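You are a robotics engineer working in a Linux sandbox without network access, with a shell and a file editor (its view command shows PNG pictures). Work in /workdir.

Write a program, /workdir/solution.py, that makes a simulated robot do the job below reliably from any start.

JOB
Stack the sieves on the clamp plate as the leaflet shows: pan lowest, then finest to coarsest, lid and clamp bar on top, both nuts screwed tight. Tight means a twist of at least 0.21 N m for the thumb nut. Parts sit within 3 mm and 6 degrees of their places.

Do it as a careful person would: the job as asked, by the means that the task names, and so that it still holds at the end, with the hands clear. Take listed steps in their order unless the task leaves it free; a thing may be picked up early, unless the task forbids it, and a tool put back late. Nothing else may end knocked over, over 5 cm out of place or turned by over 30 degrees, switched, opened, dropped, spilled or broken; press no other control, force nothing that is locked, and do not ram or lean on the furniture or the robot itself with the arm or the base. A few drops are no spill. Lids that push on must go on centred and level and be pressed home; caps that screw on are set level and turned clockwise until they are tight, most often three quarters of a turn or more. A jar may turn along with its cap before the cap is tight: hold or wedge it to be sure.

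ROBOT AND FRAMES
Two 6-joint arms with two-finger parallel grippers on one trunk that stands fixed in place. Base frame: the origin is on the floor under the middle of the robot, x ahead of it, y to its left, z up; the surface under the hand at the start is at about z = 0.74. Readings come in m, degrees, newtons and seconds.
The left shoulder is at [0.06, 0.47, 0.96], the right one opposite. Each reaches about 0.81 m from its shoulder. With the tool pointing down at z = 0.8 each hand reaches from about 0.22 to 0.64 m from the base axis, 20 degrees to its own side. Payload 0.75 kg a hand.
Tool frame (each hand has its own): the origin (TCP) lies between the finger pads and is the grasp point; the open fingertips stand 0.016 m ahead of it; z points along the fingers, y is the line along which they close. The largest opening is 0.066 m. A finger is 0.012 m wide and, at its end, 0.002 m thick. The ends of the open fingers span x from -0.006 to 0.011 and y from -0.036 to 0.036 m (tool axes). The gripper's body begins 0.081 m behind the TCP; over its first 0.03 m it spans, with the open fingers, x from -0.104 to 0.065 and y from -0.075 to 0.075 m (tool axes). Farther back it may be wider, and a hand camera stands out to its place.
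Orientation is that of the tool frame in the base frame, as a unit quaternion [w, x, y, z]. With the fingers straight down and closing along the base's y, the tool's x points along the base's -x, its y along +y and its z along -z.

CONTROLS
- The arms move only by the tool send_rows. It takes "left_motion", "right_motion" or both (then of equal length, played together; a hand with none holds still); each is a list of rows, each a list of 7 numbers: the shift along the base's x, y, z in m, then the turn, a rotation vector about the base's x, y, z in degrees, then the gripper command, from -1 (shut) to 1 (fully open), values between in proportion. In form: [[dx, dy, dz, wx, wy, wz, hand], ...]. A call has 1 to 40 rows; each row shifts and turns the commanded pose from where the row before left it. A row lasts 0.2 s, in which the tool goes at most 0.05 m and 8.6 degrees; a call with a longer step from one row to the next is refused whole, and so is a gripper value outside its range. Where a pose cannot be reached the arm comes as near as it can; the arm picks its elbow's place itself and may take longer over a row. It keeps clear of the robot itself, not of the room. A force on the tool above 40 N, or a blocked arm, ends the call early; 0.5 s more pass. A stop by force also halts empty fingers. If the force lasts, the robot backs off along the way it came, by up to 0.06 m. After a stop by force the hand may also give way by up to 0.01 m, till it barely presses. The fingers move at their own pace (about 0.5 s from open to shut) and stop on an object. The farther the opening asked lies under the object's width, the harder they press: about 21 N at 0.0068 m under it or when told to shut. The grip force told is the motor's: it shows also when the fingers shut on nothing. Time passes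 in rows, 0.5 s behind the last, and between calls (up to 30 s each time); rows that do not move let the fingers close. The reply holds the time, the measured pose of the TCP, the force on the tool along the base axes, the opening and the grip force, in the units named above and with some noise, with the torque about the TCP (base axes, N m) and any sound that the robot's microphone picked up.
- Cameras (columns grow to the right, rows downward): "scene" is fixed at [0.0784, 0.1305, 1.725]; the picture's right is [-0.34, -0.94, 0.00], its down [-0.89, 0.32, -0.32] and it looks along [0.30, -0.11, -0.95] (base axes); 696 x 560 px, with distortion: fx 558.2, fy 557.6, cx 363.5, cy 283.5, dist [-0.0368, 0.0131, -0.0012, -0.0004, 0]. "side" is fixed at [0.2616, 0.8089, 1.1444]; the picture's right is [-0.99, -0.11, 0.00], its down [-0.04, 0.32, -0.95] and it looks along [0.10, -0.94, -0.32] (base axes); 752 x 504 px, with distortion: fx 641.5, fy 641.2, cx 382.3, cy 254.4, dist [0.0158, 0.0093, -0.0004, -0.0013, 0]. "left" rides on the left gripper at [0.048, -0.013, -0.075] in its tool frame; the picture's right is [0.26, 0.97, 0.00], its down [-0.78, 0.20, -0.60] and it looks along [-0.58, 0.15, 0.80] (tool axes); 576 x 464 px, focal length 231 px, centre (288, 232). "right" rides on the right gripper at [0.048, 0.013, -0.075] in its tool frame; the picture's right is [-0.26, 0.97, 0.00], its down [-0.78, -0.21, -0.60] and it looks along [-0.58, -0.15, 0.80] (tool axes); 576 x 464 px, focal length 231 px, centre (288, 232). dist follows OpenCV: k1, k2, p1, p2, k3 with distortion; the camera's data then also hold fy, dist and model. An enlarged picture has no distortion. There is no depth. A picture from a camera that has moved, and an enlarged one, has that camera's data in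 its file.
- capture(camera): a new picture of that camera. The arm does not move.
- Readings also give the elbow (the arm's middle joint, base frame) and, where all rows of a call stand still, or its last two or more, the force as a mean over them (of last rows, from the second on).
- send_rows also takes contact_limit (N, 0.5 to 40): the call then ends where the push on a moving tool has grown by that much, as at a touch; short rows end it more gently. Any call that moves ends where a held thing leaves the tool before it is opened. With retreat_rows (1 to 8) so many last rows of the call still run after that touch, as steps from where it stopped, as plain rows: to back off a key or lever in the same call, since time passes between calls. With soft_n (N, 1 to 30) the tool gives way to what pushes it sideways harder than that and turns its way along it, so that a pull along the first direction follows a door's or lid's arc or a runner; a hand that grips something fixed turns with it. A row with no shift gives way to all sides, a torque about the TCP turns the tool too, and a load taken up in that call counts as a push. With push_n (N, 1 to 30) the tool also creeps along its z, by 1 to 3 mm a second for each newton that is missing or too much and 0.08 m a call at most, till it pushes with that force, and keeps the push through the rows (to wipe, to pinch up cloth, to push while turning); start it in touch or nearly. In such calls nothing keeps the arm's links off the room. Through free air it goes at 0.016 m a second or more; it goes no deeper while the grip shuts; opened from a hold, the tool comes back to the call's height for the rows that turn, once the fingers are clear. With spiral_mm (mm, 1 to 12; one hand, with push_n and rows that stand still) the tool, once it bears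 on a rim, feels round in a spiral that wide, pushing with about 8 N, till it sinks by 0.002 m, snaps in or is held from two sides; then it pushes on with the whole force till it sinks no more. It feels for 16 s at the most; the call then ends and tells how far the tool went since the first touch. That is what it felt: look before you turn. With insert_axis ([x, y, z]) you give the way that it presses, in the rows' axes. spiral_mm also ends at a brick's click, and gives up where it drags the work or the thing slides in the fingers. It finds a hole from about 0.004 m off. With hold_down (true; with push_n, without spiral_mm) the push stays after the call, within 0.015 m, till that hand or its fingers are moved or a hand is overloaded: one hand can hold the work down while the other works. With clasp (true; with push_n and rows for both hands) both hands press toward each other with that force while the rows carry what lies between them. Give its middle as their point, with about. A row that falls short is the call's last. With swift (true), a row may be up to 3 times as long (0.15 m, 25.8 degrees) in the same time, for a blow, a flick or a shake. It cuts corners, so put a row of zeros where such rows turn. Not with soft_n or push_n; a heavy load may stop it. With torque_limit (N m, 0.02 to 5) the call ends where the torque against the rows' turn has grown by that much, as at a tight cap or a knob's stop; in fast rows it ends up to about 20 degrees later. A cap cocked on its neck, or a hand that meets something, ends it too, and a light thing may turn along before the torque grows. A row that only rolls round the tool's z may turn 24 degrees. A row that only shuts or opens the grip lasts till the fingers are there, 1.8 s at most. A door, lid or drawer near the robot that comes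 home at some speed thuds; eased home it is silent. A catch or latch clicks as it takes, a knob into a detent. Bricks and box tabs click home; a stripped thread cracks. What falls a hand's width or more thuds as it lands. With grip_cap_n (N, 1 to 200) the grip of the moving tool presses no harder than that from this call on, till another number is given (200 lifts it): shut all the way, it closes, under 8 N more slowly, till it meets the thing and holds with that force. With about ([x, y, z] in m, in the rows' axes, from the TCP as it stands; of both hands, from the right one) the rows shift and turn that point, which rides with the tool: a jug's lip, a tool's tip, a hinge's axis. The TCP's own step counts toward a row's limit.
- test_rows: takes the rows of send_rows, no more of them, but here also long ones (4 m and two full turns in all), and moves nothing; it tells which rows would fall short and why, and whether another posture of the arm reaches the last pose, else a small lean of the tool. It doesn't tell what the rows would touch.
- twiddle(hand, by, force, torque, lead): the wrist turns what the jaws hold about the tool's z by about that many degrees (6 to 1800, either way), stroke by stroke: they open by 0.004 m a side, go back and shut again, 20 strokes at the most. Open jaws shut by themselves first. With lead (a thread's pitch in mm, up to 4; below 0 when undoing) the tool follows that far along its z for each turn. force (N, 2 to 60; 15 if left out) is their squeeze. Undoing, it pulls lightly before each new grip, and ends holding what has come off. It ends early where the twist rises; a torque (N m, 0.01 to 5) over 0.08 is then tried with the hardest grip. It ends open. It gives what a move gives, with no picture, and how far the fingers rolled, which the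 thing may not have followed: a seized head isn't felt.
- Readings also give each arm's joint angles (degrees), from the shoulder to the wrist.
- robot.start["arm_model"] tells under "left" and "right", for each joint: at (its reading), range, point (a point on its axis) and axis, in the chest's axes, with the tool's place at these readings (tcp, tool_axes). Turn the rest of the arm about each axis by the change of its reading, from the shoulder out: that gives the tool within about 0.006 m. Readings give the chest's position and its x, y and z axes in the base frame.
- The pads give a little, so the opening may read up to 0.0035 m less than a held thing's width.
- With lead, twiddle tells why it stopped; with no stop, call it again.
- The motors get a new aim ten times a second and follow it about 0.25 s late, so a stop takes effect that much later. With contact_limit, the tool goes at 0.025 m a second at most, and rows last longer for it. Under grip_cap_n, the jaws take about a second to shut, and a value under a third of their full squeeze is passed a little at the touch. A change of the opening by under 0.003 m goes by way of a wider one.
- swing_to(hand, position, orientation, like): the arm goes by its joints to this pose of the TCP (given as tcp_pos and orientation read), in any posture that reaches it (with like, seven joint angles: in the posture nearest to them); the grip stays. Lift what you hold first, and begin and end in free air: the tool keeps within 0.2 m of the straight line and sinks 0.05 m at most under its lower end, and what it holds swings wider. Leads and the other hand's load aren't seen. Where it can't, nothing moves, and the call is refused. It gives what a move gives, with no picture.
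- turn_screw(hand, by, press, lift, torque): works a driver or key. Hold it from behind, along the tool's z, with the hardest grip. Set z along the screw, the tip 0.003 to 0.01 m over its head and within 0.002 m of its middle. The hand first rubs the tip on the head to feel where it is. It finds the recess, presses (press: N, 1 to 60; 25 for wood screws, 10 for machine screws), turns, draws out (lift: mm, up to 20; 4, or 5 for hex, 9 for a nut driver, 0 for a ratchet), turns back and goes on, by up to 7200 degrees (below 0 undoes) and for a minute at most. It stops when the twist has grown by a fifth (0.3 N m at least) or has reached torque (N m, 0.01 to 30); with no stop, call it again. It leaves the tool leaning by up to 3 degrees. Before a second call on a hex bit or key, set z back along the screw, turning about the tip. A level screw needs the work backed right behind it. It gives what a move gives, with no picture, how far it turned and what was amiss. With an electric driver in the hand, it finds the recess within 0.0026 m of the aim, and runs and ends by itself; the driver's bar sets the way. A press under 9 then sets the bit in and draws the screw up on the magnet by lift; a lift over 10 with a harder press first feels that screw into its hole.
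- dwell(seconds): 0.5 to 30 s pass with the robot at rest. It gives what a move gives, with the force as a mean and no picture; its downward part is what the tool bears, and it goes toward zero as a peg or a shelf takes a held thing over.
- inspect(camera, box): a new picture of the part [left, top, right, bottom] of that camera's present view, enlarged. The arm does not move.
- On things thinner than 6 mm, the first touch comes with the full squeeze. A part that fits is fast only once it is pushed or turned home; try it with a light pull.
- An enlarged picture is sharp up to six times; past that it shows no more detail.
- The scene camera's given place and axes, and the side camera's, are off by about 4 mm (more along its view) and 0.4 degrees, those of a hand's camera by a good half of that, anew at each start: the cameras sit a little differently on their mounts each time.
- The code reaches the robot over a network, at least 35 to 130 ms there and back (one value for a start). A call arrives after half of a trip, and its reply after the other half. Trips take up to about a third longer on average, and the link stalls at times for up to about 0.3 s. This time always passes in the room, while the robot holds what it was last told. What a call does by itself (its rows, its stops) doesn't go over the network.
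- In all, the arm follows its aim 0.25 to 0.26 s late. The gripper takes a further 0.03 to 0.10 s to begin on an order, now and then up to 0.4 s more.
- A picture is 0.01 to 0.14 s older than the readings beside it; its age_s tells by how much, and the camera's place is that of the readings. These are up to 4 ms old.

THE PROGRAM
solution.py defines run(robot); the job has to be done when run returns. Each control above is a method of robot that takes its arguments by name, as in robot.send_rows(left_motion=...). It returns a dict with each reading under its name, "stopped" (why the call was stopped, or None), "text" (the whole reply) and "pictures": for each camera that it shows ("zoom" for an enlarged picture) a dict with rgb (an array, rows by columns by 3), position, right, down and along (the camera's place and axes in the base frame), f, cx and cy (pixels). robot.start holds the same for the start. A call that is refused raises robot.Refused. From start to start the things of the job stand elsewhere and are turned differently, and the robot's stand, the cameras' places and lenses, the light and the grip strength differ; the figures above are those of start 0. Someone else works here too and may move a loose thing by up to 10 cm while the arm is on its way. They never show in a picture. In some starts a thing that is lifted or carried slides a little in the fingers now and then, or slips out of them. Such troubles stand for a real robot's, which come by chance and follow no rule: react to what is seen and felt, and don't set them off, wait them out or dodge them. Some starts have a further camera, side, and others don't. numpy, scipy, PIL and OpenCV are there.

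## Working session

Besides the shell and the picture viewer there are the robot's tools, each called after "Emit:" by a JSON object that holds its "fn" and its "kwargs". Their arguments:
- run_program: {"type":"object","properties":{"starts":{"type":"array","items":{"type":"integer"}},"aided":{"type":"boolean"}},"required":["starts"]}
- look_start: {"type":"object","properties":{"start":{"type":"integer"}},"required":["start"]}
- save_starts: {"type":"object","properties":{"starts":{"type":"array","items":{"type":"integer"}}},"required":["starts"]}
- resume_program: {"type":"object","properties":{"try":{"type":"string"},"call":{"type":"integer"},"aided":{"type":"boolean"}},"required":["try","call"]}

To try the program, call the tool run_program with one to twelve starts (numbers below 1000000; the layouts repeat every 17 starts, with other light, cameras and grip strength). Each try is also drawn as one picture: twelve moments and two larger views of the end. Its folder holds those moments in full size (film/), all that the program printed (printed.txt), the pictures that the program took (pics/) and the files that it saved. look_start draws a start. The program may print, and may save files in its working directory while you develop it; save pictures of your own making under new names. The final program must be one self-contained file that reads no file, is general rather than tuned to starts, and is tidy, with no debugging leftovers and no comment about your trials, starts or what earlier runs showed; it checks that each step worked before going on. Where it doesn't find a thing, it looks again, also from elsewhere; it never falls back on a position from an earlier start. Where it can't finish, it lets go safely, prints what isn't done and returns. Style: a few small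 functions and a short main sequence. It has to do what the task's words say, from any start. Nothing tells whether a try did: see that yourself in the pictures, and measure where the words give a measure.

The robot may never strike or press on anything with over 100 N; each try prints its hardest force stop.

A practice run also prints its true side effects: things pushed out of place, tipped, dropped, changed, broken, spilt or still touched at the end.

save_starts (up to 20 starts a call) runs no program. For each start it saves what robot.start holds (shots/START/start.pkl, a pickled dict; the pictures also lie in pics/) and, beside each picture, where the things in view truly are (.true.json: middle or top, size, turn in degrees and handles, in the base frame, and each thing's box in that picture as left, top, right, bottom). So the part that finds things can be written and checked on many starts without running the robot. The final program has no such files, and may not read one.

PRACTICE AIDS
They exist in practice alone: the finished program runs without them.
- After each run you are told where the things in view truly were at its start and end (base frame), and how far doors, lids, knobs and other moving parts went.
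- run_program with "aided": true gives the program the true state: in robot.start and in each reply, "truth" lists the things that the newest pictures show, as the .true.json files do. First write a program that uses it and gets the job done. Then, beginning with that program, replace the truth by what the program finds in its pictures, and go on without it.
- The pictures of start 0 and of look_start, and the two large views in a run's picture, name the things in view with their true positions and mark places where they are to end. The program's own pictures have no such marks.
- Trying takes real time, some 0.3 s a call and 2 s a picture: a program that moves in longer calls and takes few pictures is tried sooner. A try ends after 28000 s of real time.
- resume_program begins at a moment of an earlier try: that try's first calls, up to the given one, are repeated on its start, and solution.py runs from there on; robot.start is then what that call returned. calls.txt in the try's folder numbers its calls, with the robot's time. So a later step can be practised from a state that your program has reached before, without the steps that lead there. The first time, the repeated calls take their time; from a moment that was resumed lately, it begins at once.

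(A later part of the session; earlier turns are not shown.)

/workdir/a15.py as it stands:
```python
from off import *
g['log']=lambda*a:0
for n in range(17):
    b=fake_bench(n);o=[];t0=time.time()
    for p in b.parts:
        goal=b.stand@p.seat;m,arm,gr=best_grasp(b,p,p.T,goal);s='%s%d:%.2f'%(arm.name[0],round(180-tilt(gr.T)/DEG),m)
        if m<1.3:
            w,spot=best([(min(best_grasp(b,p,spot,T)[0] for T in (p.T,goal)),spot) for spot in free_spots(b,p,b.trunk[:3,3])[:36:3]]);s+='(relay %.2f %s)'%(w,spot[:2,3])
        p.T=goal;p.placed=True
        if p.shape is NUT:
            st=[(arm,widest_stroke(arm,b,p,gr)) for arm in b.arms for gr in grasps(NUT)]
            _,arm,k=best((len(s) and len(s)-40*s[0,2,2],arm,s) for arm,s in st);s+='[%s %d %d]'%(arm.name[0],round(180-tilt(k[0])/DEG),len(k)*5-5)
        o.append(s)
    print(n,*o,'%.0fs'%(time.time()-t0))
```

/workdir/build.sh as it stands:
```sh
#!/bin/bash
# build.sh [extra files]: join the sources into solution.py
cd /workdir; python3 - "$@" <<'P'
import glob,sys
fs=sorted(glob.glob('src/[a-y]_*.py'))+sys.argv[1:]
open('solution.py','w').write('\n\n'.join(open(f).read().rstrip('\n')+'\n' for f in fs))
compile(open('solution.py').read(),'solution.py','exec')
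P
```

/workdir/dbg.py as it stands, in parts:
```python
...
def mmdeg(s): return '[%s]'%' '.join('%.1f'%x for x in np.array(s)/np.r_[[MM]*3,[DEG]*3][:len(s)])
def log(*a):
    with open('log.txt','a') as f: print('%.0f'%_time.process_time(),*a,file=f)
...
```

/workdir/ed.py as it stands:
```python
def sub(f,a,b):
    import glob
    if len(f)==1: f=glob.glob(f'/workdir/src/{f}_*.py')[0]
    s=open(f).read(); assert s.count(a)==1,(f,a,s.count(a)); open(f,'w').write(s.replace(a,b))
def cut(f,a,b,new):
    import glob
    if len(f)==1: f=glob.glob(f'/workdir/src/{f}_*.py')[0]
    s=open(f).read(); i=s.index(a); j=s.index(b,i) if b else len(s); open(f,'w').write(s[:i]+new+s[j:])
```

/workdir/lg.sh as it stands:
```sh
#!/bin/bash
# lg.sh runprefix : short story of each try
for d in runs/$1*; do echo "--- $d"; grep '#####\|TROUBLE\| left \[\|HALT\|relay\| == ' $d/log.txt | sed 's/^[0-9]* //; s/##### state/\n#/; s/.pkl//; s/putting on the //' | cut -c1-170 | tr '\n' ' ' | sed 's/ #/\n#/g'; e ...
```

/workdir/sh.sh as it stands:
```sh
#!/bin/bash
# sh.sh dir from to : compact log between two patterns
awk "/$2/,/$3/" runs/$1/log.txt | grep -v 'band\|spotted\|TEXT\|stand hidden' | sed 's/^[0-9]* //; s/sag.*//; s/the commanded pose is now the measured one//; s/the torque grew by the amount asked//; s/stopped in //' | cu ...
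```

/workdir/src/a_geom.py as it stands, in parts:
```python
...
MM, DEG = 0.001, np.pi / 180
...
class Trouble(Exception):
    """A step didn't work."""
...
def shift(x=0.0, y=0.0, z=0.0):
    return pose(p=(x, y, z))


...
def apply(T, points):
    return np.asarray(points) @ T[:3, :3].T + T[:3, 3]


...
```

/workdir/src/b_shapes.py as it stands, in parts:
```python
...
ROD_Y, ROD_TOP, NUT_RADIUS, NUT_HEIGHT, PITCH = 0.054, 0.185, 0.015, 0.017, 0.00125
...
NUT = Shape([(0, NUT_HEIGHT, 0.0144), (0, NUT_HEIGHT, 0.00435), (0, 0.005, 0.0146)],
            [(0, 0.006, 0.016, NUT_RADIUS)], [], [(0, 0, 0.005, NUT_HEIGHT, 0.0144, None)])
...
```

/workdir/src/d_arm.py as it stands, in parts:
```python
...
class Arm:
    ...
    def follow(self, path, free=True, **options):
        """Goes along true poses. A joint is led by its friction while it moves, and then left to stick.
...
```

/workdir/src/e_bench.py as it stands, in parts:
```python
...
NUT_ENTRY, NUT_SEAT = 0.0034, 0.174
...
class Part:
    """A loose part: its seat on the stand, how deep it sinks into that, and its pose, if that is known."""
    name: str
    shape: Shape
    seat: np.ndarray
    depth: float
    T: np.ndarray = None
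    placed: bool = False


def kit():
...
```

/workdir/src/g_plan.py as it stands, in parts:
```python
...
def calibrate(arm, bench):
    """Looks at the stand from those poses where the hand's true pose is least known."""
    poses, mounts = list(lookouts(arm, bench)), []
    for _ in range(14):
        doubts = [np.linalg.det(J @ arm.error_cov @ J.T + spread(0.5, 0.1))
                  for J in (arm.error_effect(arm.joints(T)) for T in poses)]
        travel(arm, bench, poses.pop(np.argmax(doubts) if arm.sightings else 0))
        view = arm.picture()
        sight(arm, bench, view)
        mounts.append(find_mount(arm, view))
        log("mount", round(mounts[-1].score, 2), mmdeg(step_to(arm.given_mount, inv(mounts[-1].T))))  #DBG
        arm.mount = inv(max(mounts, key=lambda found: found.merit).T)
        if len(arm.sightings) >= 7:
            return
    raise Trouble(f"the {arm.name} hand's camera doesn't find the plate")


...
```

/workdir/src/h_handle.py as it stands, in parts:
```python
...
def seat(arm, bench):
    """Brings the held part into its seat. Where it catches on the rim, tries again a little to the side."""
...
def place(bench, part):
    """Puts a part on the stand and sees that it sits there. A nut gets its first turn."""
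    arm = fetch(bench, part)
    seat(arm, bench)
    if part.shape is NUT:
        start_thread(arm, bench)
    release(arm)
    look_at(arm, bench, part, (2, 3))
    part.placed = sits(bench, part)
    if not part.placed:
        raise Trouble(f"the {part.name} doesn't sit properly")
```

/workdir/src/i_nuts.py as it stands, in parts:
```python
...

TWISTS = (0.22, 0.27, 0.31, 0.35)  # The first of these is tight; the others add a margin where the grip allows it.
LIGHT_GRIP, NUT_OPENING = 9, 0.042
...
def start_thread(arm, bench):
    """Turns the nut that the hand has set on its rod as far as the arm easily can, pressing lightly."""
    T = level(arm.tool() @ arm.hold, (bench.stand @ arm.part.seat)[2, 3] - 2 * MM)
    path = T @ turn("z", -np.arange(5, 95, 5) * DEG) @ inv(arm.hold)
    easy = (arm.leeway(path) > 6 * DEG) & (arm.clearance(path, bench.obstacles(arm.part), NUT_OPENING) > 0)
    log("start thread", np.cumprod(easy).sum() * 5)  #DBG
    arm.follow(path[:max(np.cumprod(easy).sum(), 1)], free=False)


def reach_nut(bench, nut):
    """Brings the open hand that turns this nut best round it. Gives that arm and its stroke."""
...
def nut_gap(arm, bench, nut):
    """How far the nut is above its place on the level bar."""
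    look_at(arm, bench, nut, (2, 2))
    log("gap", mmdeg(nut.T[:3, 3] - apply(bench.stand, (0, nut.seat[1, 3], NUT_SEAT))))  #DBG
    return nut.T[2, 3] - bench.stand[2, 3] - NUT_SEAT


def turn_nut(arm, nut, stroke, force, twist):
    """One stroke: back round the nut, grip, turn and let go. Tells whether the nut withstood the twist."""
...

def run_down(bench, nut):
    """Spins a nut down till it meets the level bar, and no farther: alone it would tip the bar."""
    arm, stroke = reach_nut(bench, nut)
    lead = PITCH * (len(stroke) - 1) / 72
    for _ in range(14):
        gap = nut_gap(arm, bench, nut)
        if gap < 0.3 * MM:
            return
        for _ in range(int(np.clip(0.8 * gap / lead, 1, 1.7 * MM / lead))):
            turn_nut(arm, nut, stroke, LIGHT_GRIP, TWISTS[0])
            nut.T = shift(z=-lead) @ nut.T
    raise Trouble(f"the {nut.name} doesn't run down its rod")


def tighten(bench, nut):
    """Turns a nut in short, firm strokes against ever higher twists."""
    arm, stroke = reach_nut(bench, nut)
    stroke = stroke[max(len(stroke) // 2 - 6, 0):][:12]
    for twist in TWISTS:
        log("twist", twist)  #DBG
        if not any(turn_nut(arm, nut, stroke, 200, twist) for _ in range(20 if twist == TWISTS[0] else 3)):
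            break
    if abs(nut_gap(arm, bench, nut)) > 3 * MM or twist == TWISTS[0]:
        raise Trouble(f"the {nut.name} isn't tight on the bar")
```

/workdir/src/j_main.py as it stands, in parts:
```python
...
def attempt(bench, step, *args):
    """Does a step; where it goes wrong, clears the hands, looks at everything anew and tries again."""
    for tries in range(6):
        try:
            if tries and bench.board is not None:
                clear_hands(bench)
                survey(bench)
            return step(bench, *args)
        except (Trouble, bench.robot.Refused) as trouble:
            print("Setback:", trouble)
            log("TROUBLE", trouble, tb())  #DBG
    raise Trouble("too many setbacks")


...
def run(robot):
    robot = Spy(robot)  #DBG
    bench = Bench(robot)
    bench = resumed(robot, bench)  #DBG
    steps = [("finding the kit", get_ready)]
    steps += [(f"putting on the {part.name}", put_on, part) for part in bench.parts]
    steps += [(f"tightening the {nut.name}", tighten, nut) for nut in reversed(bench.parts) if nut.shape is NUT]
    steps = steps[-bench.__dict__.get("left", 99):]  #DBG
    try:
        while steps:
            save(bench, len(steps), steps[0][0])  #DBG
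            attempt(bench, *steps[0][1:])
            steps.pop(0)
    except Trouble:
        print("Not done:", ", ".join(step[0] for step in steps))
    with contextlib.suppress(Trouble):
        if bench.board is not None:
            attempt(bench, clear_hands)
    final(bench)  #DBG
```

```bash
cd /workdir && ./lg.sh 037; for d in 037_start23 037_start46; do echo == $d; grep 'gap\|stroke\|start thread\|twist\|#####\|TROUBLE\|ERR.*nut\|ERR thumb' runs/$d/log.txt | sed -n '/left nut/,$p' | cut -c1-170 | head -90; done
```

```text
--- runs/037_start23

#0 finding the kit t= None 17:52:40 
#54 pan t= None 17:56:11 == pan 2.02 right 45 left [0.3 0.3 -0.4] 0.1 
#85 finest sieve t= None 17:57:05 == finest sieve 2.01 right 40 left [-0.1 0.2 0.5] 0.8 
#114 fine sieve t= None 17:57:50 == fine sieve 2.0 right 35 left [1.6 1.2 0.8] 0.9 
#141 medium sieve t= None 17:58:48 == medium sieve 1.89 left 45 left [-1.1 0.2 0.5] 0.3 
#172 coarse sieve t= None 17:59:52 == coarse sieve 2.12 right 30 left [0.7 0.3 1.1] 0.4 
#208 coarsest sieve t= None 18:01:09 == coarsest sieve 1.95 left 45 left [-0.9 -0.4 0.0] 0.5 
#239 lid t= None 18:02:17 == lid 1.94 left 50 left [0.6 -0.9 1.2] 1.5 
#266 clamp bar t= None 18:03:23 == clamp bar 1.62 right 50 left [0.3 -0.5 0.9] 0.3 
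#304 left nut t= None 18:04:36 == left nut 1.98 right 40 left [-2.0 1.4 0.7] 0.1 
#513 right nut t= None 18:21:06 == right nut 2.03 right 25 TROUBLE the right nut doesn't go into its seat attempt>put_on>place>seat == right nut 2.16 right 25 TROUBLE the right nut doesn't go into its seat attempt>put_on>place>seat == right nut 2.16 right 30 TROUBLE the right nut doesn't go into its seat attempt>put_on>place>seat == right nut 2.16 right 30 TROUBLE the right nut doesn't go into its seat attempt>put_on>place>seat == right nut 2.16 right 30 TROUBLE the right nut doesn't go into its seat attempt>put_on>place>seat == right nut 2.16 right 30 TROUBLE the right nut doesn't go into its seat attempt>put_on>place>seat 
#1193 end t= 1939.4 19:01:24 
--- runs/037_start46

#0 finding the kit t= None 17:53:20 
#55 pan t= None 17:56:15 == pan 1.97 right 45 left [0.4 -0.2 -0.6] 0.7 
#81 finest sieve t= None 17:57:02 == finest sieve 2.0 right 40 left [0.1 0.7 0.8] 0.2 
#107 fine sieve t= None 17:57:49 == fine sieve 1.64 right 20 left [0.4 0.3 -0.1] 0.5 
#136 medium sieve t= None 17:58:40 == medium sieve 1.83 right 45 left [-0.1 -0.2 0.7] 0.2 
#167 coarse sieve t= None 17:59:41 == coarse sieve 2.25 right 15 left [0.5 0.0 0.3] 0.5 
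#192 coarsest sieve t= None 18:00:32 == coarsest sieve -0.7 left 10 relay 2.1061652235663604 [[ 1.    0.    0.    0.46] left [-0.1 0.2 -0.0] 0.6 
#244 lid t= None 18:02:24 == lid -0.7 left 10 relay 2.2683714849960226 [[1.   0.   0.   0.4 ] left [0.5 -0.1 -0.5] 0.5 
#304 clamp bar t= None 18:04:22 == clamp bar 2.04 right 30 left [0.6 0.5 0.6] 1.8 
#339 left nut t= None 18:05:20 == left nut 2.05 right 25 left [0.1 -0.3 -0.1] 0.3 
#455 right nut t= None 18:13:05 == right nut 2.2 right 10 TROUBLE the right nut isn't where it was attempt>put_on>place>fetch>pick>look_at == right nut 2.2 right 10 left [0.2 -1.6 -1.0] 0.4 
#564 tightening the right nut t= None 18:21:54 HALT stopped in row 9 (right hand): the torque grew by the amount asked; the commanded pose is now the measured one [30.0, 34.0, 0.0, 58.5, -2.0, 78.2, 5.5] [3.1, 1.9, 1. HALT stopped in row 9 (right hand): the torque grew by the amount asked; the commanded pose is now the measured one [29.9, 34.4, 0.0, 58.1, -1.7, 78.8, 2.0] [2.9, 1.7, 1. HALT stopped in row 3 (right hand): the torque grew by the amount asked; the commanded pose is now the measured one [28.1, 34.6, 0.0, 57.1, 3.4, 79.7, -25.7] [-1.2, -1.1, HALT stopped in row 5 (right hand): the torque grew by the amount asked; the commanded pose is now the measured one [28.8, 34.8, 0.0, 57.1, 1.3, 79.7, -15.7] [0.0, 0.8, 0 
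#603 tightening the left nut t= None 18:25:39 HALT stopped in row 11 (right hand): the torque grew by the amount asked; the commanded pose is now the measured one [43.9, 32.6, 0.0, 67.8, -22.6, 51.8, 35.5] [5.1, 7.7, HALT stopped in row 4 (right hand): the torque grew by the amount asked; the commanded pose is now the measured one [35.0, 30.3, 0.0, 71.6, 13.5, 46.0, -26.8] [-0.4, 1.0, HALT stopped in row 5 (right hand): the torque grew by the amount asked; the commanded pose is now the measured one [36.2, 30.0, 0.0, 72.4, 8.6, 44.6, -18.9] [-4.1, -2.5, HALT stopped in row 6 (right hand): the torque grew by the amount asked; the commanded pose is now the measured one [37.8, 29.6, 0.0, 72.6, 1.5, 44.3, -6.6] [-1.3, -0.2,  
#634 end t= 1309.7 18:27:18 
== 037_start23
61 ##### state304.pkl putting on the left nut t= None 18:04:36
62 d078 locate 0.90 [-1.6 -2.1 2.4 -0.1 0.3 0.0] ERR thumb  [-4.6 -9.0 2.8] tilt 0.6/0
63 d079 locate 0.90 [0.0 -0.1 0.3 -0.0 -0.1 0.0] ERR thumb  [-4.6 -9.0 3.1] tilt 0.5/0
63 d080 locate 0.93 [-0.6 1.5 0.5 -0.0 -0.0 0.0] ERR thumb  [-4.4 -9.4 2.7] tilt 1.0/1
64 d081 locate 0.93 [0.0 0.0 -0.1 -0.0 0.0 -0.0] ERR thumb  [-1.1 -6.2 1.3] tilt 0.7/1
65 start thread 30
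65 d082 locate 0.81 [-0.7 -0.5 -0.7 -0.2 0.3 -0.0] ERR thumb  [-0.6 -6.9 0.8] tilt 0.1/0
65 stroke left 16 45.0
66 d083 locate 0.75 [-0.8 -0.8 0.1 0.2 0.5 -0.0] ERR thumb  [-1.3 -7.7 0.9] tilt 0.6/0
67 d084 locate 0.84 [0.5 0.0 0.3 0.0 -0.3 -0.0] ERR thumb  [-0.8 -7.6 1.2] tilt 0.2/0
67 gap [-2.3 0.7 8.7]
67 d085 locate 0.81 [-0.9 -1.0 0.2 -0.2 0.1 0.0] ERR thumb  [-2.7 -8.6 1.9] tilt 0.3/0
67 gap [-3.2 -0.3 7.4]
68 d086 locate 0.82 [0.4 0.6 0.4 0.2 0.2 -0.0] ERR thumb  [-2.3 -8.1 1.8] tilt 0.5/0
68 gap [-2.8 0.2 6.3]
69 d087 locate 0.82 [0.3 -0.5 -0.3 -0.2 -0.2 0.0] ERR thumb  [-2.0 -8.6 1.9] tilt 0.3/0
69 gap [-2.4 -0.3 4.4]
70 d088 locate 0.83 [0.4 -0.2 0.2 -0.1 0.1 0.0] ERR thumb  [-2.6 -8.8 1.6] tilt 0.4/0
70 gap [-2.1 -0.5 3.1]
70 d089 locate 0.84 [1.0 0.4 0.2 -0.0 0.1 -0.0] ERR thumb  [-2.6 -8.4 2.2] tilt 0.5/0
70 gap [-1.1 -0.2 1.7]
71 d090 locate 0.88 [-0.1 0.6 0.5 0.3 0.0 -0.0] ERR thumb  [-2.7 -7.9 2.4] tilt 0.5/0
71 gap [-1.1 0.5 0.9]
72 d091 locate 0.85 [0.1 -0.4 0.0 -0.3 -0.1 0.0] ERR thumb  [-2.6 -8.2 1.9] tilt 0.4/0
72 gap [-1.1 0.1 0.4]
72 d092 locate 0.86 [-0.1 0.1 0.1 0.0 -0.0 -0.0] ERR thumb  [-2.7 -8.0 1.7] tilt 0.4/0
72 gap [-1.1 0.2 0.2]
72 ##### state513.pkl putting on the right nut t= None 18:21:06
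74 d093 locate 0.83 [-1.9 -1.7 7.2 -0.4 -0.1 0.0] ERR thumb  [-4.8 -8.4 3.8] tilt 0.7/0
74 d094 locate 0.86 [0.0 0.1 0.0 0.0 -0.1 0.0] ERR thumb  [-4.8 -8.3 3.8] tilt 0.6/0
75 d095 locate 0.91 [-0.1 1.4 -0.4 0.4 -0.7 -0.0] ERR thumb  [-4.4 -8.3 3.1] tilt 0.6/0
76 d096 locate 0.90 [-0.3 -0.1 0.1 -0.0 0.2 -0.0] ERR thumb  [-1.5 -7.0 1.6] tilt 0.5/1
77 d098 locate 0.90 [-0.6 -0.2 0.2 -0.4 1.5 0.0] ERR thumb  [-1.9 -7.0 0.5] tilt 1.5/1
78 d099 locate 0.91 [-0.3 -0.2 0.2 -0.6 1.0 0.0] ERR thumb  [-2.2 -7.4 0.7] tilt 0.9/1
79 d101 locate 0.92 [-0.4 -0.1 0.1 -0.2 1.1 0.0] ERR thumb  [-3.1 -7.4 0.9] tilt 0.8/1
80 d102 locate 0.91 [-0.1 -0.0 0.0 -0.2 0.5 -0.0] ERR thumb  [-2.6 -7.3 1.2] tilt 0.6/0
80 d104 locate 0.92 [-0.2 -0.1 -0.0 -0.2 0.7 0.0] ERR thumb  [-3.7 -7.1 1.0] tilt 2.2/3
81 d105 locate 0.90 [-0.0 -0.0 0.0 -0.1 0.2 0.0] ERR thumb  [-3.8 -7.2 1.0] tilt 0.3/0
82 d107 locate 0.92 [-0.3 -0.3 0.1 -0.6 0.5 -0.0] ERR thumb  [-4.4 -8.0 0.4] tilt 1.8/3
82 TROUBLE the right nut doesn't go into its seat attempt>put_on>place>seat
86 d110 locate 0.72 [0.3 -0.8 0.0 0.4 0.0 0.0] ERR thumb  [-2.6 -7.3 0.5] tilt 0.4/0
87 d111 locate 0.71 [-2.3 -1.3 0.0 -0.7 0.0 0.0] ERR thumb  [-4.9 -8.5 0.6] tilt 0.3/0
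88 d112 locate 0.79 [0.4 0.5 0.1 0.1 0.1 -0.0] ERR thumb  [-4.5 -8.0 0.7] tilt 0.3/0
88 d113 locate 0.85 [-0.2 0.7 0.1 0.5 0.2 -0.0] ERR thumb  [-4.9 -7.5 -0.3] tilt 0.6/0
89 d114 locate 0.87 [-0.2 -0.3 0.2 -0.6 -0.1 -0.0] ERR thumb  [-4.2 -7.9 0.4] tilt 1.0/1
90 d116 locate 0.90 [-0.6 -0.6 0.2 -2.0 1.5 -0.0] ERR thumb  [-3.8 -7.0 0.0] tilt 1.5/1
91 d117 locate 0.89 [-0.2 -0.4 0.0 -1.8 1.0 0.0] ERR thumb  [-2.8 -6.5 1.2] tilt 2.0/2
92 d119 locate 0.90 [-0.5 -0.4 0.3 -0.6 0.5 -0.0] ERR thumb  [-3.9 -7.9 -0.2] tilt 2.2/1
93 d120 locate 0.87 [0.0 0.0 -0.0 -0.1 -0.0 0.0] ERR thumb  [-3.3 -7.7 -0.2] tilt 0.2/0
94 d122 locate 0.89 [-0.5 -0.4 0.3 -0.5 0.6 0.0] ERR thumb  [-3.9 -7.2 0.8] tilt 0.9/0
95 d123 locate 0.85 [-0.1 0.0 0.0 0.0 0.1 0.0] ERR thumb  [-3.8 -7.2 0.3] tilt 0.3/0
95 d125 locate 0.89 [-0.4 -0.5 0.2 -0.8 0.5 -0.0] ERR thumb  [-3.1 -7.3 0.9] tilt 0.9/2
96 TROUBLE the right nut doesn't go into its seat attempt>put_on>place>seat
100 d128 locate 0.75 [0.4 -0.8 0.0 0.3 0.2 -0.0] ERR thumb  [-3.4 -7.2 0.5] tilt 0.3/0
101 d129 locate 0.78 [-1.6 -0.3 0.4 -0.2 -0.1 0.0] ERR thumb  [-5.0 -7.5 0.9] tilt 0.1/0
101 d130 locate 0.83 [0.7 0.4 -0.1 0.1 -0.2 -0.0] ERR thumb  [-4.3 -7.1 0.8] tilt 0.2/0
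102 d131 locate 0.92 [-0.3 0.9 0.4 0.2 0.2 -0.0] ERR thumb  [-3.9 -6.8 0.2] tilt 0.4/0
103 d132 locate 0.91 [-0.1 -0.1 0.0 -0.2 0.1 -0.0] ERR thumb  [-3.4 -6.9 0.4] tilt 0.5/1
104 d134 locate 0.92 [-0.4 -0.4 0.1 -0.6 0.4 0.0] ERR thumb  [-3.8 -7.3 0.8] tilt 0.5/1
105 d135 locate 0.90 [-0.1 -0.0 0.0 -0.1 0.1 -0.0] ERR thumb  [-3.4 -6.6 0.1] tilt 0.1/0
106 d136 locate 0.93 [-0.4 -0.4 0.2 -0.5 0.5 -0.0] ERR thumb  [-3.8 -7.1 0.4] tilt 0.2/1
107 d137 locate 0.90 [0.0 0.0 -0.0 -0.0 0.0 0.0] ERR thumb  [-3.3 -7.1 0.4] tilt 0.2/0
108 d138 locate 0.93 [-0.4 -0.4 0.2 -0.5 0.4 -0.0] ERR thumb  [-3.7 -7.6 0.2] tilt 0.1/0
109 d139 locate 0.89 [0.0 0.0 -0.0 -0.1 0.0 0.0] ERR thumb  [-3.0 -6.8 -0.1] tilt 0.1/0
109 d140 locate 0.93 [-0.5 -0.4 0.2 -0.5 0.6 0.0] ERR thumb  [-4.1 -7.3 -0.1] tilt 0.3/1
109 TROUBLE the right nut doesn't go into its seat attempt>put_on>place>seat
114 d142 locate 0.74 [1.4 -0.5 -0.1 -0.2 0.3 0.0] ERR thumb  [-3.4 -6.8 0.4] tilt 0.3/0
115 d143 locate 0.77 [-1.0 0.4 -0.3 0.2 -0.8 0.0] ERR thumb  [-4.5 -6.5 0.1] tilt 0.5/0
116 d144 locate 0.80 [-0.3 -0.2 0.1 0.0 0.1 0.0] ERR thumb  [-4.7 -6.7 0.2] tilt 0.3/0
117 d145 locate 0.90 [0.0 1.1 0.4 0.4 0.4 -0.0] ERR thumb  [-4.2 -6.9 0.2] tilt 0.6/0
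118 d146 locate 0.88 [-0.2 -0.2 0.1 -0.3 0.1 0.0] ERR thumb  [-3.8 -7.1 0.3] tilt 0.6/1
119 d148 locate 0.92 [-0.9 -1.2 0.3 -5.0 3.6 -0.1] ERR thumb  [-3.7 -7.0 0.4] tilt 3.1/3
120 d149 locate 0.88 [-0.8 -1.1 0.3 -4.9 3.5 -0.0] ERR thumb  [-3.4 -6.8 0.1] tilt 5.8/6
121 d150 locate 0.95 [-0.4 -0.4 0.1 -0.5 0.5 -0.0] ERR thumb  [-3.1 -8.0 0.1] tilt 1.0/1
122 d151 locate 0.88 [-0.0 -0.0 0.0 -0.1 0.0 0.0] ERR thumb  [-3.4 -7.4 0.6] tilt 0.3/0
123 d152 locate 0.93 [-0.4 -0.4 0.1 -0.9 0.8 -0.0] ERR thumb  [-3.5 -7.7 0.3] tilt 1.3/1
124 d153 locate 0.89 [-0.1 -0.1 0.0 -0.6 0.4 0.0] ERR thumb  [-3.2 -7.5 -0.1] tilt 0.6/1
125 d154 locate 0.93 [-0.4 -0.4 0.1 -0.7 0.5 -0.0] ERR thumb  [-3.5 -7.6 0.6] tilt 1.1/1
125 TROUBLE the right nut doesn't go into its seat attempt>put_on>place>seat
130 d157 locate 0.74 [0.5 0.4 -0.1 -0.1 0.2 -0.0] ERR thumb  [-3.3 -6.9 0.4] tilt 0.2/0
131 d158 locate 0.77 [-1.0 0.3 -0.1 0.1 -0.7 0.0] ERR thumb  [-4.4 -6.7 0.3] tilt 0.5/0
132 d159 locate 0.80 [-0.7 -0.7 0.8 0.1 1.0 0.0] ERR thumb  [-5.0 -7.3 1.0] tilt 0.5/0
133 d160 locate 0.90 [0.7 1.5 -0.3 0.2 -0.4 -0.0] ERR thumb  [-3.7 -7.0 -0.2] tilt 0.3/0
134 d161 locate 0.89 [-0.2 -0.3 0.2 -0.4 0.0 0.0] ERR thumb  [-3.5 -6.7 0.9] tilt 0.7/1
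134 d162 locate 0.87 [-0.5 -0.3 0.1 -0.6 0.7 -0.0] ERR thumb  [-3.4 -7.1 0.4] tilt 2.8/4
136 d163 locate 0.87 [-0.0 -0.0 0.0 -0.1 0.1 0.0] ERR thumb  [-2.9 -7.3 0.4] tilt 0.1/0
137 d165 locate 0.92 [-0.5 -0.3 0.2 -0.4 0.5 0.0] ERR thumb  [-3.7 -7.8 0.7] tilt 1.0/2
138 d166 locate 0.88 [0.1 0.2 -0.1 0.3 0.1 -0.0] ERR thumb  [-3.3 -6.6 0.1] tilt 0.2/0
139 d168 locate 0.93 [-0.5 -0.5 0.3 -0.6 0.5 0.0] ERR thumb  [-3.4 -7.1 1.0] tilt 1.2/1
141 d169 locate 0.88 [-0.1 -0.2 0.1 -0.3 -0.1 0.0] ERR thumb  [-3.7 -6.8 -0.1] tilt 0.1/0
== 037_start46
76 ##### state339.pkl putting on the left nut t= None 18:05:20
77 d089 locate 0.71 [-0.1 -1.9 -1.3 -1.8 1.1 0.0] ERR thumb  [0.6 -6.6 -0.4] tilt 0.1/0
78 d090 locate 0.77 [-0.1 -0.3 -0.3 -0.2 0.0 0.0] ERR thumb  [0.5 -6.9 -0.8] tilt 0.2/0
78 d091 locate 0.89 [-0.3 -1.7 0.5 0.3 0.1 -0.0] ERR thumb  [0.4 -6.6 -1.1] tilt 0.6/0
79 d092 locate 0.86 [-0.2 -0.1 0.1 0.0 0.2 -0.0] ERR thumb  [0.8 -6.0 -0.4] tilt 0.5/1
79 start thread 45
80 d093 locate 0.77 [-1.2 0.6 0.3 0.3 0.8 -0.0] ERR thumb  [1.0 -6.3 0.0] tilt 0.3/0
80 stroke right 22 35.00000000000003
81 d094 locate 0.81 [0.4 0.6 -0.3 0.2 -0.2 -0.0] ERR thumb  [1.4 -5.7 -0.3] tilt 0.2/0
81 d095 locate 0.86 [-0.0 -0.1 0.1 0.1 0.0 0.0] ERR thumb  [1.3 -5.8 -0.2] tilt 0.3/0
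81 gap [0.5 0.2 7.3]
82 d096 locate 0.84 [-0.3 -0.4 0.0 -0.1 0.2 0.0] ERR thumb  [1.1 -6.2 0.3] tilt 0.3/0
82 gap [0.2 -0.2 5.8]
83 d097 locate 0.83 [0.0 -0.2 0.0 0.1 -0.0 -0.0] ERR thumb  [1.1 -6.4 -0.1] tilt 0.4/0
83 gap [0.2 -0.4 4.4]
83 d098 locate 0.85 [-0.2 -0.0 0.2 -0.1 0.0 0.0] ERR thumb  [1.0 -6.4 0.7] tilt 0.3/0
83 gap [0.1 -0.4 3.2]
84 d099 locate 0.86 [-0.4 0.3 -0.3 0.0 0.1 -0.0] ERR thumb  [0.6 -6.1 -0.1] tilt 0.4/0
84 gap [-0.3 -0.1 1.4]
85 d100 locate 0.85 [0.3 0.0 -0.3 0.0 -0.0 -0.0] ERR thumb  [0.9 -6.1 0.5] tilt 0.4/0
85 gap [0.0 -0.1 0.0]
85 ##### state455.pkl putting on the right nut t= None 18:13:05
85 d101 locate 0.06 [-15.7 -3.4 1.1 -0.9 -0.6 -0.0] ERR thumb  [-24.7 49.7 -1.4] tilt 10.1/0
85 TROUBLE the right nut isn't where it was attempt>put_on>place>fetch>pick>look_at
88 d103 locate 0.63 [0.5 -0.8 -2.3 0.4 0.7 -0.0] ERR thumb  [0.7 -6.3 -1.8] tilt 0.8/0
88 d104 locate 0.54 [-1.2 -0.5 -1.3 0.5 6.4 0.1] ERR thumb  [2.2 -5.9 -0.2] tilt 9.6/0
89 d105 locate 0.49 [-3.9 0.3 -1.7 2.0 16.6 1.3] ERR thumb  [2.9 -5.4 1.0] tilt 15.5/0
89 d106 locate 0.32 [-3.4 -2.3 -1.3 -5.0 16.5 -5.5] ERR thumb  [4.9 -6.6 3.4] tilt 31.2/0
90 d107 locate 0.69 [-0.1 0.4 2.2 -0.7 -0.8 0.0] ERR thumb  [0.5 -5.8 0.4] tilt 0.4/0
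90 d108 locate 0.68 [0.3 0.2 -0.5 0.2 -0.4 0.0] ERR thumb  [0.7 -5.6 -0.1] tilt 0.6/0
91 d109 locate 0.76 [-0.0 -1.3 0.6 -0.3 0.7 -0.0] ERR thumb  [0.8 -5.1 -0.7] tilt 0.8/1
92 d110 locate 0.80 [0.2 0.0 -0.1 -0.1 -0.2 0.0] ERR thumb  [1.4 -6.1 -0.3] tilt 0.1/0
92 start thread 85
93 d112 locate 0.77 [-0.2 0.6 -0.3 1.9 0.2 -0.0] ERR thumb  [1.0 -7.6 0.1] tilt 0.4/0
93 stroke right 27 10.000000000000028
94 d114 locate 0.73 [-0.3 1.5 0.4 0.1 0.3 0.0] ERR thumb  [0.8 -6.1 0.5] tilt 0.7/0
95 d115 locate 0.76 [0.1 -0.1 0.0 -0.5 -0.3 0.0] ERR thumb  [0.8 -6.2 0.5] tilt 0.4/0
95 gap [-0.1 -0.2 7.0]
95 d116 locate 0.77 [0.3 -0.6 -0.4 0.1 -0.2 0.0] ERR thumb  [1.1 -6.8 -0.2] tilt 0.2/0
95 gap [0.2 -0.9 5.3]
96 d117 locate 0.81 [-0.2 0.0 0.6 0.3 -0.0 -0.0] ERR thumb  [0.9 -6.8 0.0] tilt 0.3/0
96 gap [0.0 -0.8 4.5]
97 d118 locate 0.79 [0.3 -0.1 -0.4 0.2 -0.4 -0.0] ERR thumb  [1.1 -6.9 -0.7] tilt 0.5/0
97 gap [0.3 -0.9 2.8]
97 d119 locate 0.80 [-0.0 0.1 0.2 -0.2 0.5 0.0] ERR thumb  [1.2 -6.7 0.1] tilt 0.3/0
97 gap [0.3 -0.7 1.6]
98 d120 locate 0.79 [0.1 0.3 0.2 0.1 0.1 -0.0] ERR thumb  [1.2 -6.5 0.4] tilt 0.4/0
98 gap [0.4 -0.5 0.9]
99 d121 locate 0.77 [0.2 -0.5 -0.4 -0.4 -0.0 0.0] ERR thumb  [1.4 -6.9 -0.4] tilt 0.4/0
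99 gap [0.5 -1.0 0.1]
99 ##### state564.pkl tightening the right nut t= None 18:21:54
99 stroke right 27 10.000000000000028
100 d123 locate 0.72 [-0.3 0.9 0.2 0.4 -0.0 -0.0] ERR thumb  [1.1 -6.0 -0.2] tilt 0.3/0
100 twist 0.22
100 twist 0.27
100 twist 0.31
100 twist 0.35
101 d124 locate 0.73 [1.2 -0.1 -1.4 -0.0 -0.5 -0.0] ERR thumb  [1.2 -6.1 -0.5] tilt 0.3/0
101 gap [1.5 -0.1 -1.0]
101 ##### state603.pkl tightening the left nut t= None 18:25:39
101 stroke right 22 35.00000000000003
102 d125 locate 0.80 [0.2 -0.2 0.4 -0.2 -0.3 0.0] ERR thumb  [1.1 -6.2 0.9] tilt 0.1/0
102 twist 0.22
102 twist 0.27
102 twist 0.31
102 twist 0.35
103 d126 locate 0.84 [0.3 0.2 -0.4 0.2 -0.0 -0.0] ERR thumb  [1.4 -6.1 0.5] tilt 0.1/0
103 gap [0.5 -0.1 -0.0]
103 ##### state634.pkl end t= 1309.7 18:27:18
```

```bash
cd /workdir && ls runs/037_start46 | grep -v '^d[0-9]' ; cat runs/037_start46/printed.txt | head -30; tail -5 runs/037_start46/calls.txt; cat b6.py; cat off.py
```

```text
calls.txt
end_scene.jpg
end_side.jpg
film
film.png
log.txt
pics
printed.txt
solution.py
state0.pkl
state107.pkl
state136.pkl
state167.pkl
state192.pkl
state244.pkl
state304.pkl
state339.pkl
state455.pkl
state55.pkl
state564.pkl
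state603.pkl
state634.pkl
state81.pkl
trace.txt
Setback: the right nut isn't where it was
634 1309.7 s send_rows
635 1309.7 s capture
636 1309.8 s inspect
637 1309.9 s capture
638 1310.0 s inspect
from b3 import *
for f in ('runs/037_start23/state513.pkl','runs/037_start46/state455.pkl','runs/034_start21/state620.pkl'):
  b=state_bench(f)
  for a in b.arms:
    a.sag=np.zeros(6);rows=[];W=[];Y=[];X=[]
    for q,T,noise in a.sightings:
        J,miss=a.error_effect(q),step_to(np.eye(4),inv(T@a.tool(q)@a.mount));w=inv(noise+J[:,12:]@SAG@J[:,12:].T);L=np.linalg.cholesky(w).T
        G=grav(q);rows.append(miss@w@miss)
        X.append(L@np.c_[J,J[:,1]*G[1],J[:,2]*G[2]*2,J[:,3]*G[3]*15,J[:,4]*G[4]*15,J[:,:6]*(q-[0,.6,1,0,1,0])]);Y.append(L@miss)
    print(f[5:16],a.name,np.round(rows).astype(int));print('   ',a.errors[:6]/DEG,a.errors[6:9]/MM,a.errors[9:12]/DEG,a.errors[12:15]/MM,a.errors[15:]/DEG)
    X,Y=np.vstack(X),np.concatenate(Y)
    for n in (18,22,28):
        S=np.r_[ERROR_SIZES,[1*DEG]*10][:n];e0=np.r_[a.errors,np.zeros(10)][:n];A=X[:,:n]
        x=np.linalg.solve(A.T@A+np.diag(S**-2.),A.T@Y-e0/S**2);print('   ',n,'chi2 %.0f prior %.0f'%(((Y-A@x)**2).sum(),(((x+e0)/S)**2).sum()),x[18:]/DEG)
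from dv import *
import sys,time
g=lib();exec(open('dbg.py').read(),g);globals().update(g)
g['log']=print
class Fake:
    def __init__(s,n): s.start=pickle.load(open(f'shots/{n}/start.pkl','rb'))
def fake_bench(n):
    b=Bench(Fake(n));truth_bench(b,truth(n));return b
def state_bench(f,n=0):
    b=Bench(Fake(n));d=pickle.load(open(f,'rb'))
    for k in ('stand','board','camera_error','trunk'): setattr(b,k,d[k])
    for p,(T,x) in zip(b.parts,d['parts']): p.T,p.placed=T,x
    for a,x in zip(b.arms,d['arms']): a.__dict__.update(x)
    return b
```

```bash
cd /workdir && for d in 037_start23 037_start46; do ./sh.sh $d 'finding the kit' 'putting on the pan' | grep -v 'ERR' | cut -c1-200; done
```

```text
##### state0.pkl finding the kit t= None 17:52:40
d001 0.73 [3.3 -1.5 -4.2 -0.2 0.1 -0.1];stand moved 1.1102230246251565e-13
d019 sight 0.62 [2.0 -11.5 16.6 -3.6 3.3 2.4] ;mount 0.92 [-0.7 -0.4 1.7 0.0 0.0 -0.0]
d020 sight 0.75 [-11.5 1.1 -7.5 -0.8 1.4 -2.6] ;mount 0.98 [-0.7 -0.4 1.9 0.0 0.0 -0.0]
d021 sight 0.74 [-2.0 -0.3 -0.8 -0.3 0.0 0.2] ;mount 0.92 [-0.7 -0.4 1.6 0.0 0.0 -0.0]
d022 sight 0.69 [-1.4 2.4 -0.7 0.1 0.0 0.2] ;mount 0.96 [-0.6 -0.4 1.6 0.0 0.0 -0.0]
d023 sight 0.78 [-0.4 0.1 -0.6 -0.1 -0.0 -0.0] ;mount 0.98 [-0.7 -0.5 1.8 0.0 0.0 -0.0]
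d024 sight 0.79 [-1.0 1.1 -2.0 -0.1 -0.0 0.0] ;mount 0.88 [-0.7 -0.4 1.6 0.0 0.0 -0.0]
d025 sight 0.73 [-0.2 -0.3 -0.4 -0.0 -0.1 0.1] ;mount 0.98 [-0.7 -0.4 1.8 0.0 0.0 -0.0]
d026 sight 0.79 [-5.4 -10.9 23.6 2.6 0.5 -2.1] ;mount 0.94 [0.8 0.6 -1.7 -0.0 -0.0 0.0]
d027 sight 0.65 [-13.6 7.5 -17.2 -1.2 2.7 3.4] ;mount 0.98 [0.8 0.6 -1.6 -0.0 -0.0 0.0]
d028 sight 0.75 [0.7 -2.0 -2.9 0.4 -0.1 -0.0] ;mount 0.93 [0.8 0.6 -1.7 -0.0 -0.0 0.0]
d029 sight 0.79 [1.9 1.1 -0.9 0.3 0.4 0.2] ;mount 0.92 [0.8 0.6 -1.8 -0.0 -0.0 0.0]
d030 sight 0.78 [-1.6 -3.3 -3.6 0.1 0.4 0.5] ;mount 0.97 [0.8 0.6 -1.6 -0.0 -0.0 0.0]
d031 sight 0.80 [1.1 2.5 0.6 0.3 -0.1 0.2] ;mount 0.96 [0.8 0.6 -1.7 -0.0 -0.0 0.0]
d032 sight 0.74 [0.1 -0.6 -1.3 -0.2 0.0 -0.1] ;mount 0.96 [0.8 0.6 -1.8 -0.0 -0.0 0.0]
##### state54.pkl putting on the pan t= None 17:56:11;
##### state0.pkl finding the kit t= None 17:53:20
d001 0.75 [1.4 -0.6 -1.3 -0.1 0.0 -0.0];stand moved 0.0
d022 sight 0.69 [11.9 -10.0 15.7 -3.3 4.1 1.9] ;mount 0.87 [-0.1 0.9 -0.8 -0.0 -0.0 0.0]
d023 sight 0.79 [-7.0 12.1 -7.9 0.7 0.9 -0.8] ;mount 0.98 [-0.1 0.9 -0.6 -0.0 -0.0 0.0]
d024 sight 0.79 [-1.6 2.6 -2.4 0.0 0.1 -0.2] ;mount 0.96 [-0.1 0.9 -0.6 -0.0 -0.0 0.0]
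d025 sight 0.78 [-2.4 3.2 -2.0 -0.2 -0.1 0.1] ;mount 0.94 [-0.1 1.0 -0.8 -0.0 -0.0 0.0]
d026 sight 0.79 [-0.2 0.1 0.4 -0.1 0.1 -0.1] ;mount 0.93 [-0.1 0.9 -0.7 -0.0 -0.0 0.0]
d027 sight 0.76 [-0.1 0.2 0.1 -0.0 0.0 0.0] ;mount 0.98 [-0.1 0.9 -0.6 -0.0 -0.0 0.0]
d028 sight 0.76 [-0.4 1.1 -0.3 -0.1 0.0 0.0] ;mount 0.91 [-0.1 1.0 -0.8 -0.0 -0.0 0.0]
d029 sight 0.74 [-1.4 -5.8 3.8 2.1 0.1 -1.7] ;mount 0.97 [1.0 -0.6 -0.4 -0.0 0.0 0.0]
d030 sight 0.69 [-3.4 -1.7 -5.5 -0.7 1.5 -0.0] ;mount 0.93 [1.0 -0.6 -0.6 -0.0 0.0 0.0]
d031 sight 0.75 [0.1 1.2 1.5 0.3 -0.3 -0.5] ;mount 0.99 [1.0 -0.6 -0.3 -0.0 0.0 0.0]
d032 sight 0.73 [-0.0 0.2 -0.2 -0.1 0.0 0.0] ;mount 0.98 [1.0 -0.6 -0.6 -0.0 0.0 0.0]
d033 sight 0.73 [-0.2 -0.3 -0.3 -0.0 0.0 -0.0] ;mount 0.99 [1.0 -0.6 -0.4 -0.0 0.0 0.0]
d034 sight 0.70 [0.0 0.0 0.3 -0.0 -0.0 -0.0] ;mount 0.91 [1.0 -0.6 -0.5 -0.0 0.0 0.0]
d035 sight 0.74 [-0.1 -0.2 0.1 -0.0 -0.1 -0.0] ;mount 0.94 [1.1 -0.6 -0.6 -0.0 0.0 0.0]
##### state55.pkl putting on the pan t= None 17:56:15;
```

```bash
cd /workdir && cp -r src src_v2 && python3 - <<'E'
from ed import *
sub('e','''    T: np.ndarray = None
    placed: bool = False
''','''    T: np.ndarray = None
    placed: bool = False
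    gap: float = 0.0  # How far a nut on its rod still is above the bar, going by its turns.
''')
sub('g','''    for _ in range(14):
        doubts''','''    for count in range(18):
        doubts''')
sub('g','''        if len(arm.sightings) >= 7:
            return
''','''        if count == 4:
            del arm.sightings[:-3]  # The first fits began from rough guesses.
        if len(arm.sightings) >= 8:
            return
''')
sub('i','TWISTS = (0.22, 0.27, 0.31, 0.35)','TWISTS = (0.22, 0.28, 0.34)')
sub('i','''    log("start thread", np.cumprod(easy).sum() * 5)  #DBG
    arm.follow(path[:max(np.cumprod(easy).sum(), 1)], free=False)
''','''    count = max(np.cumprod(easy).sum(), 1)
    log("start thread", count * 5)  #DBG
    arm.part.gap = ROD_TOP - NUT_ENTRY - NUT_SEAT - PITCH * count / 72
    arm.follow(path[:count], free=False)
''')
sub('i','''    log("gap", mmdeg(nut.T[:3, 3] - apply(bench.stand, (0, nut.seat[1, 3], NUT_SEAT))))  #DBG''','''    log("gap", mmdeg(nut.T[:3, 3] - apply(bench.stand, (0, nut.seat[1, 3], NUT_SEAT))), "counted %.1f" % (nut.gap / MM))  #DBG''')
sub('i','"""How far the nut is above its place on the level bar."""','"""How far above its place on the level bar the hand\'s camera shows the nut."""')
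cut('i','def run_down','','''def run_down(bench, nut):
    """Spins a nut down till it is a millimetre above the bar, and no farther: alone it would tip the bar.

    The turns tell its height best; the camera tells if it stays behind them.
    """
    arm, stroke = reach_nut(bench, nut)
    lead, misjudged = PITCH * (len(stroke) - 1) / 72, nut_gap(arm, bench, nut) - nut.gap
    for _ in range(9):
        strokes = round(min(nut.gap - MM, 1.7 * MM) / lead)
        if strokes < 1:
            return
        for _ in range(strokes):
            turn_nut(arm, nut, stroke, LIGHT_GRIP, TWISTS[0])
            nut.T, nut.gap = shift(z=-lead) @ nut.T, nut.gap - lead
        nut.gap = max(nut.gap, nut_gap(arm, bench, nut) - misjudged - MM)
    nut.placed = nut.gap < 5 * MM
    raise Trouble(f"the {nut.name} doesn't run down its rod")


def tighten(bench, nut, twists):
    """Turns a nut in short, firm strokes against ever higher twists."""
    arm, stroke = reach_nut(bench, nut)
    stroke, withstood = stroke[max(len(stroke) // 2 - 6, 0):][:12], 0
    for twist in twists:
        log("twist", twist)  #DBG
        if not any(turn_nut(arm, nut, stroke, 200, twist) for _ in range(180 // len(stroke))):
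            break
        withstood = twist
    if abs(nut_gap(arm, bench, nut)) > 4 * MM or not withstood:
        raise Trouble(f"the {nut.name} isn't tight on the bar")
''')
sub('j','''    steps += [(f"tightening the {nut.name}", tighten, nut) for nut in reversed(bench.parts) if nut.shape is NUT]
''','''    first, second = bench.parts[-2:]
    steps += [(f"snugging the {second.name}", tighten, second, TWISTS[:1])]
    steps += [(f"tightening the {nut.name}", tighten, nut, TWISTS) for nut in (first, second)]
''')
sub('j','''    for tries in range(6):
''','''    for tries in range(6):
        if tries > 2: break  #DBG
''')
sub('j','''    if part.shape is NUT:
        run_down''','''    if "PARTIAL" in globals(): return  #DBG
    if part.shape is NUT:
        run_down''')
E
echo 'PARTIAL=1' > partial.py; ./build.sh dbg.py partial.py; ls runs; python3 a15.py 2>&1 | tail -22 | cut -c1-220
```

```text
002_start0
003_start0
004_start0
004_start1
005_start0
005_start1
006_start0
006_start2
006_start3
007_start1
007_start2
008_start2
009_start2
010_start2
011_start0
012_start0
013_start0
014_start0
015_start0
016_start0
017_start0
018_start0
019_start0
020_start0
021_start0
022_start0
023_start0
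024_start0
025_start0
026_start0
027_start10
027_start11
027_start12
027_start13
027_start14
027_start15
027_start4
027_start5
027_start6
027_start7
027_start8
027_start9
028_start0
029_start0
030_start0
031_start0
032_start0
033_start21
033_start29
034_start21
035_start4
036_start4
037_start23
037_start46
0 r45:1.99 r45:1.97 r30:2.04 l40:1.98 r20:2.27 l35:2.06 l35:2.02 r30:2.03 r30:1.99[l 35 95] r15:2.08[r 20 130] 3s
1 r45:1.99 r45:1.97 r30:2.04 r25:2.24 r20:2.27 l35:2.08 l35:2.02 r30:2.03 r30:2.01[l 35 95] r15:2.13[r 15 125] 3s
2 r45:2.03 r40:1.99 l40:2.13 l25:2.06 r30:2.25 l30:2.13 l30:2.06 l40:1.98 r40:1.49[l 35 130] r20:2.02[r 35 120] 3s
3 l45:1.97 r40:2.00 r40:2.06 l35:2.00 r35:2.00 l40:2.13 l35:2.06 l55:1.72 l30:2.07[l 35 90] r30:2.03[r 40 95] 3s
4 l45:1.97 r40:2.01 r40:1.97 l35:2.00 r35:2.09 l35:2.09 l35:2.05 l55:1.72 l35:2.18[l 35 90] r30:2.03[r 40 95] 3s
5 r45:1.99 r45:1.94 r30:2.03 l40:1.98 r20:2.24 l35:2.08 l35:2.03 r30:2.03 r30:2.07[l 35 95] r15:2.15[r 20 130] 3s
6 r45:2.03 r40:2.00 r35:2.01 l45:1.94 r30:2.12 l45:1.99 l45:1.97 r50:1.87 r35:1.45[l 40 70] r20:2.07[r 35 115] 3s
7 l45:1.95 r40:1.99 r40:2.00 l35:2.01 r35:2.09 l35:2.10 l35:2.02 l55:1.72 l35:2.22[l 35 90] r30:2.02[r 40 95] 2s
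8 r45:2.01 r40:2.00 r40:1.97 l35:2.01 r35:2.01 l35:2.09 l35:2.02 l55:1.72 r50:1.93[l 35 90] r30:2.12[r 40 95] 3s
9 r45:1.99 r45:1.97 r30:2.02 l40:1.98 r20:2.27 l35:2.08 l35:2.02 r30:2.03 r30:2.07[l 35 95] r15:2.18[r 20 130] 3s
10 r45:1.99 r45:1.97 r30:2.03 l40:1.98 r20:2.27 l35:2.07 l35:2.02 r30:2.03 r30:2.01[l 40 105] r10:2.08[r 20 130] 3s
11 r45:1.98 r45:1.97 r30:2.03 l40:1.98 r20:2.27 l35:2.08 l35:2.01 r30:2.03 r30:2.03[l 40 105] r15:2.08[r 20 130] 3s
12 r45:1.97 r40:2.00 r30:2.01 r45:1.92 r15:2.26 r55:1.07(relay 2.13 [ 0.44 -0.02]) l10:-0.70(relay 2.28 [ 0.4 -0. ]) r30:2.04 r25:2.04[r 35 110] r10:2.22[r 10 130] 18s
13 r45:1.98 r40:2.02 r30:2.04 r45:1.99 r15:2.12 l55:1.89 l60:1.74 r35:1.96 r30:1.96[r 40 90] r15:2.13[r 25 130] 3s
14 r45:1.97 r40:2.06 r40:1.98 l35:2.01 l35:2.15 l35:2.03 l35:2.04 l55:1.72 r50:1.93[l 35 90] r35:2.20[r 40 95] 3s
15 r45:2.00 r40:2.00 l40:2.13 l25:2.08 r25:2.03 l25:2.13 l30:2.09 l40:1.98 r40:1.96[l 35 130] r25:2.14[r 35 120] 3s
16 l45:1.97 r40:2.01 l40:2.13 l25:2.04 r25:2.12 l30:2.13 l30:2.09 l40:1.98 l20:2.13[l 35 130] r20:2.07[r 35 120] 3s
```

```bash
cd /workdir && python3 - <<'E'
from ed import *
sub('i','''    stroke, withstood =''','''    if "PARTIAL" in globals(): return turn_nut(arm, nut, stroke, LIGHT_GRIP, TWISTS[0]), nut_gap(arm, bench, nut)  #DBG
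    stroke, withstood =''')
sub('j','''    steps += [(f"snugging the {second.name}", tighten, second, TWISTS[:1])]
''','''    steps += [(f"snugging the {second.name}", tighten, second, TWISTS[:1])]
    if "PARTIAL" in globals(): steps.pop()  #DBG
''')
E
./build.sh dbg.py partial.py
```

```text
(no output)
```

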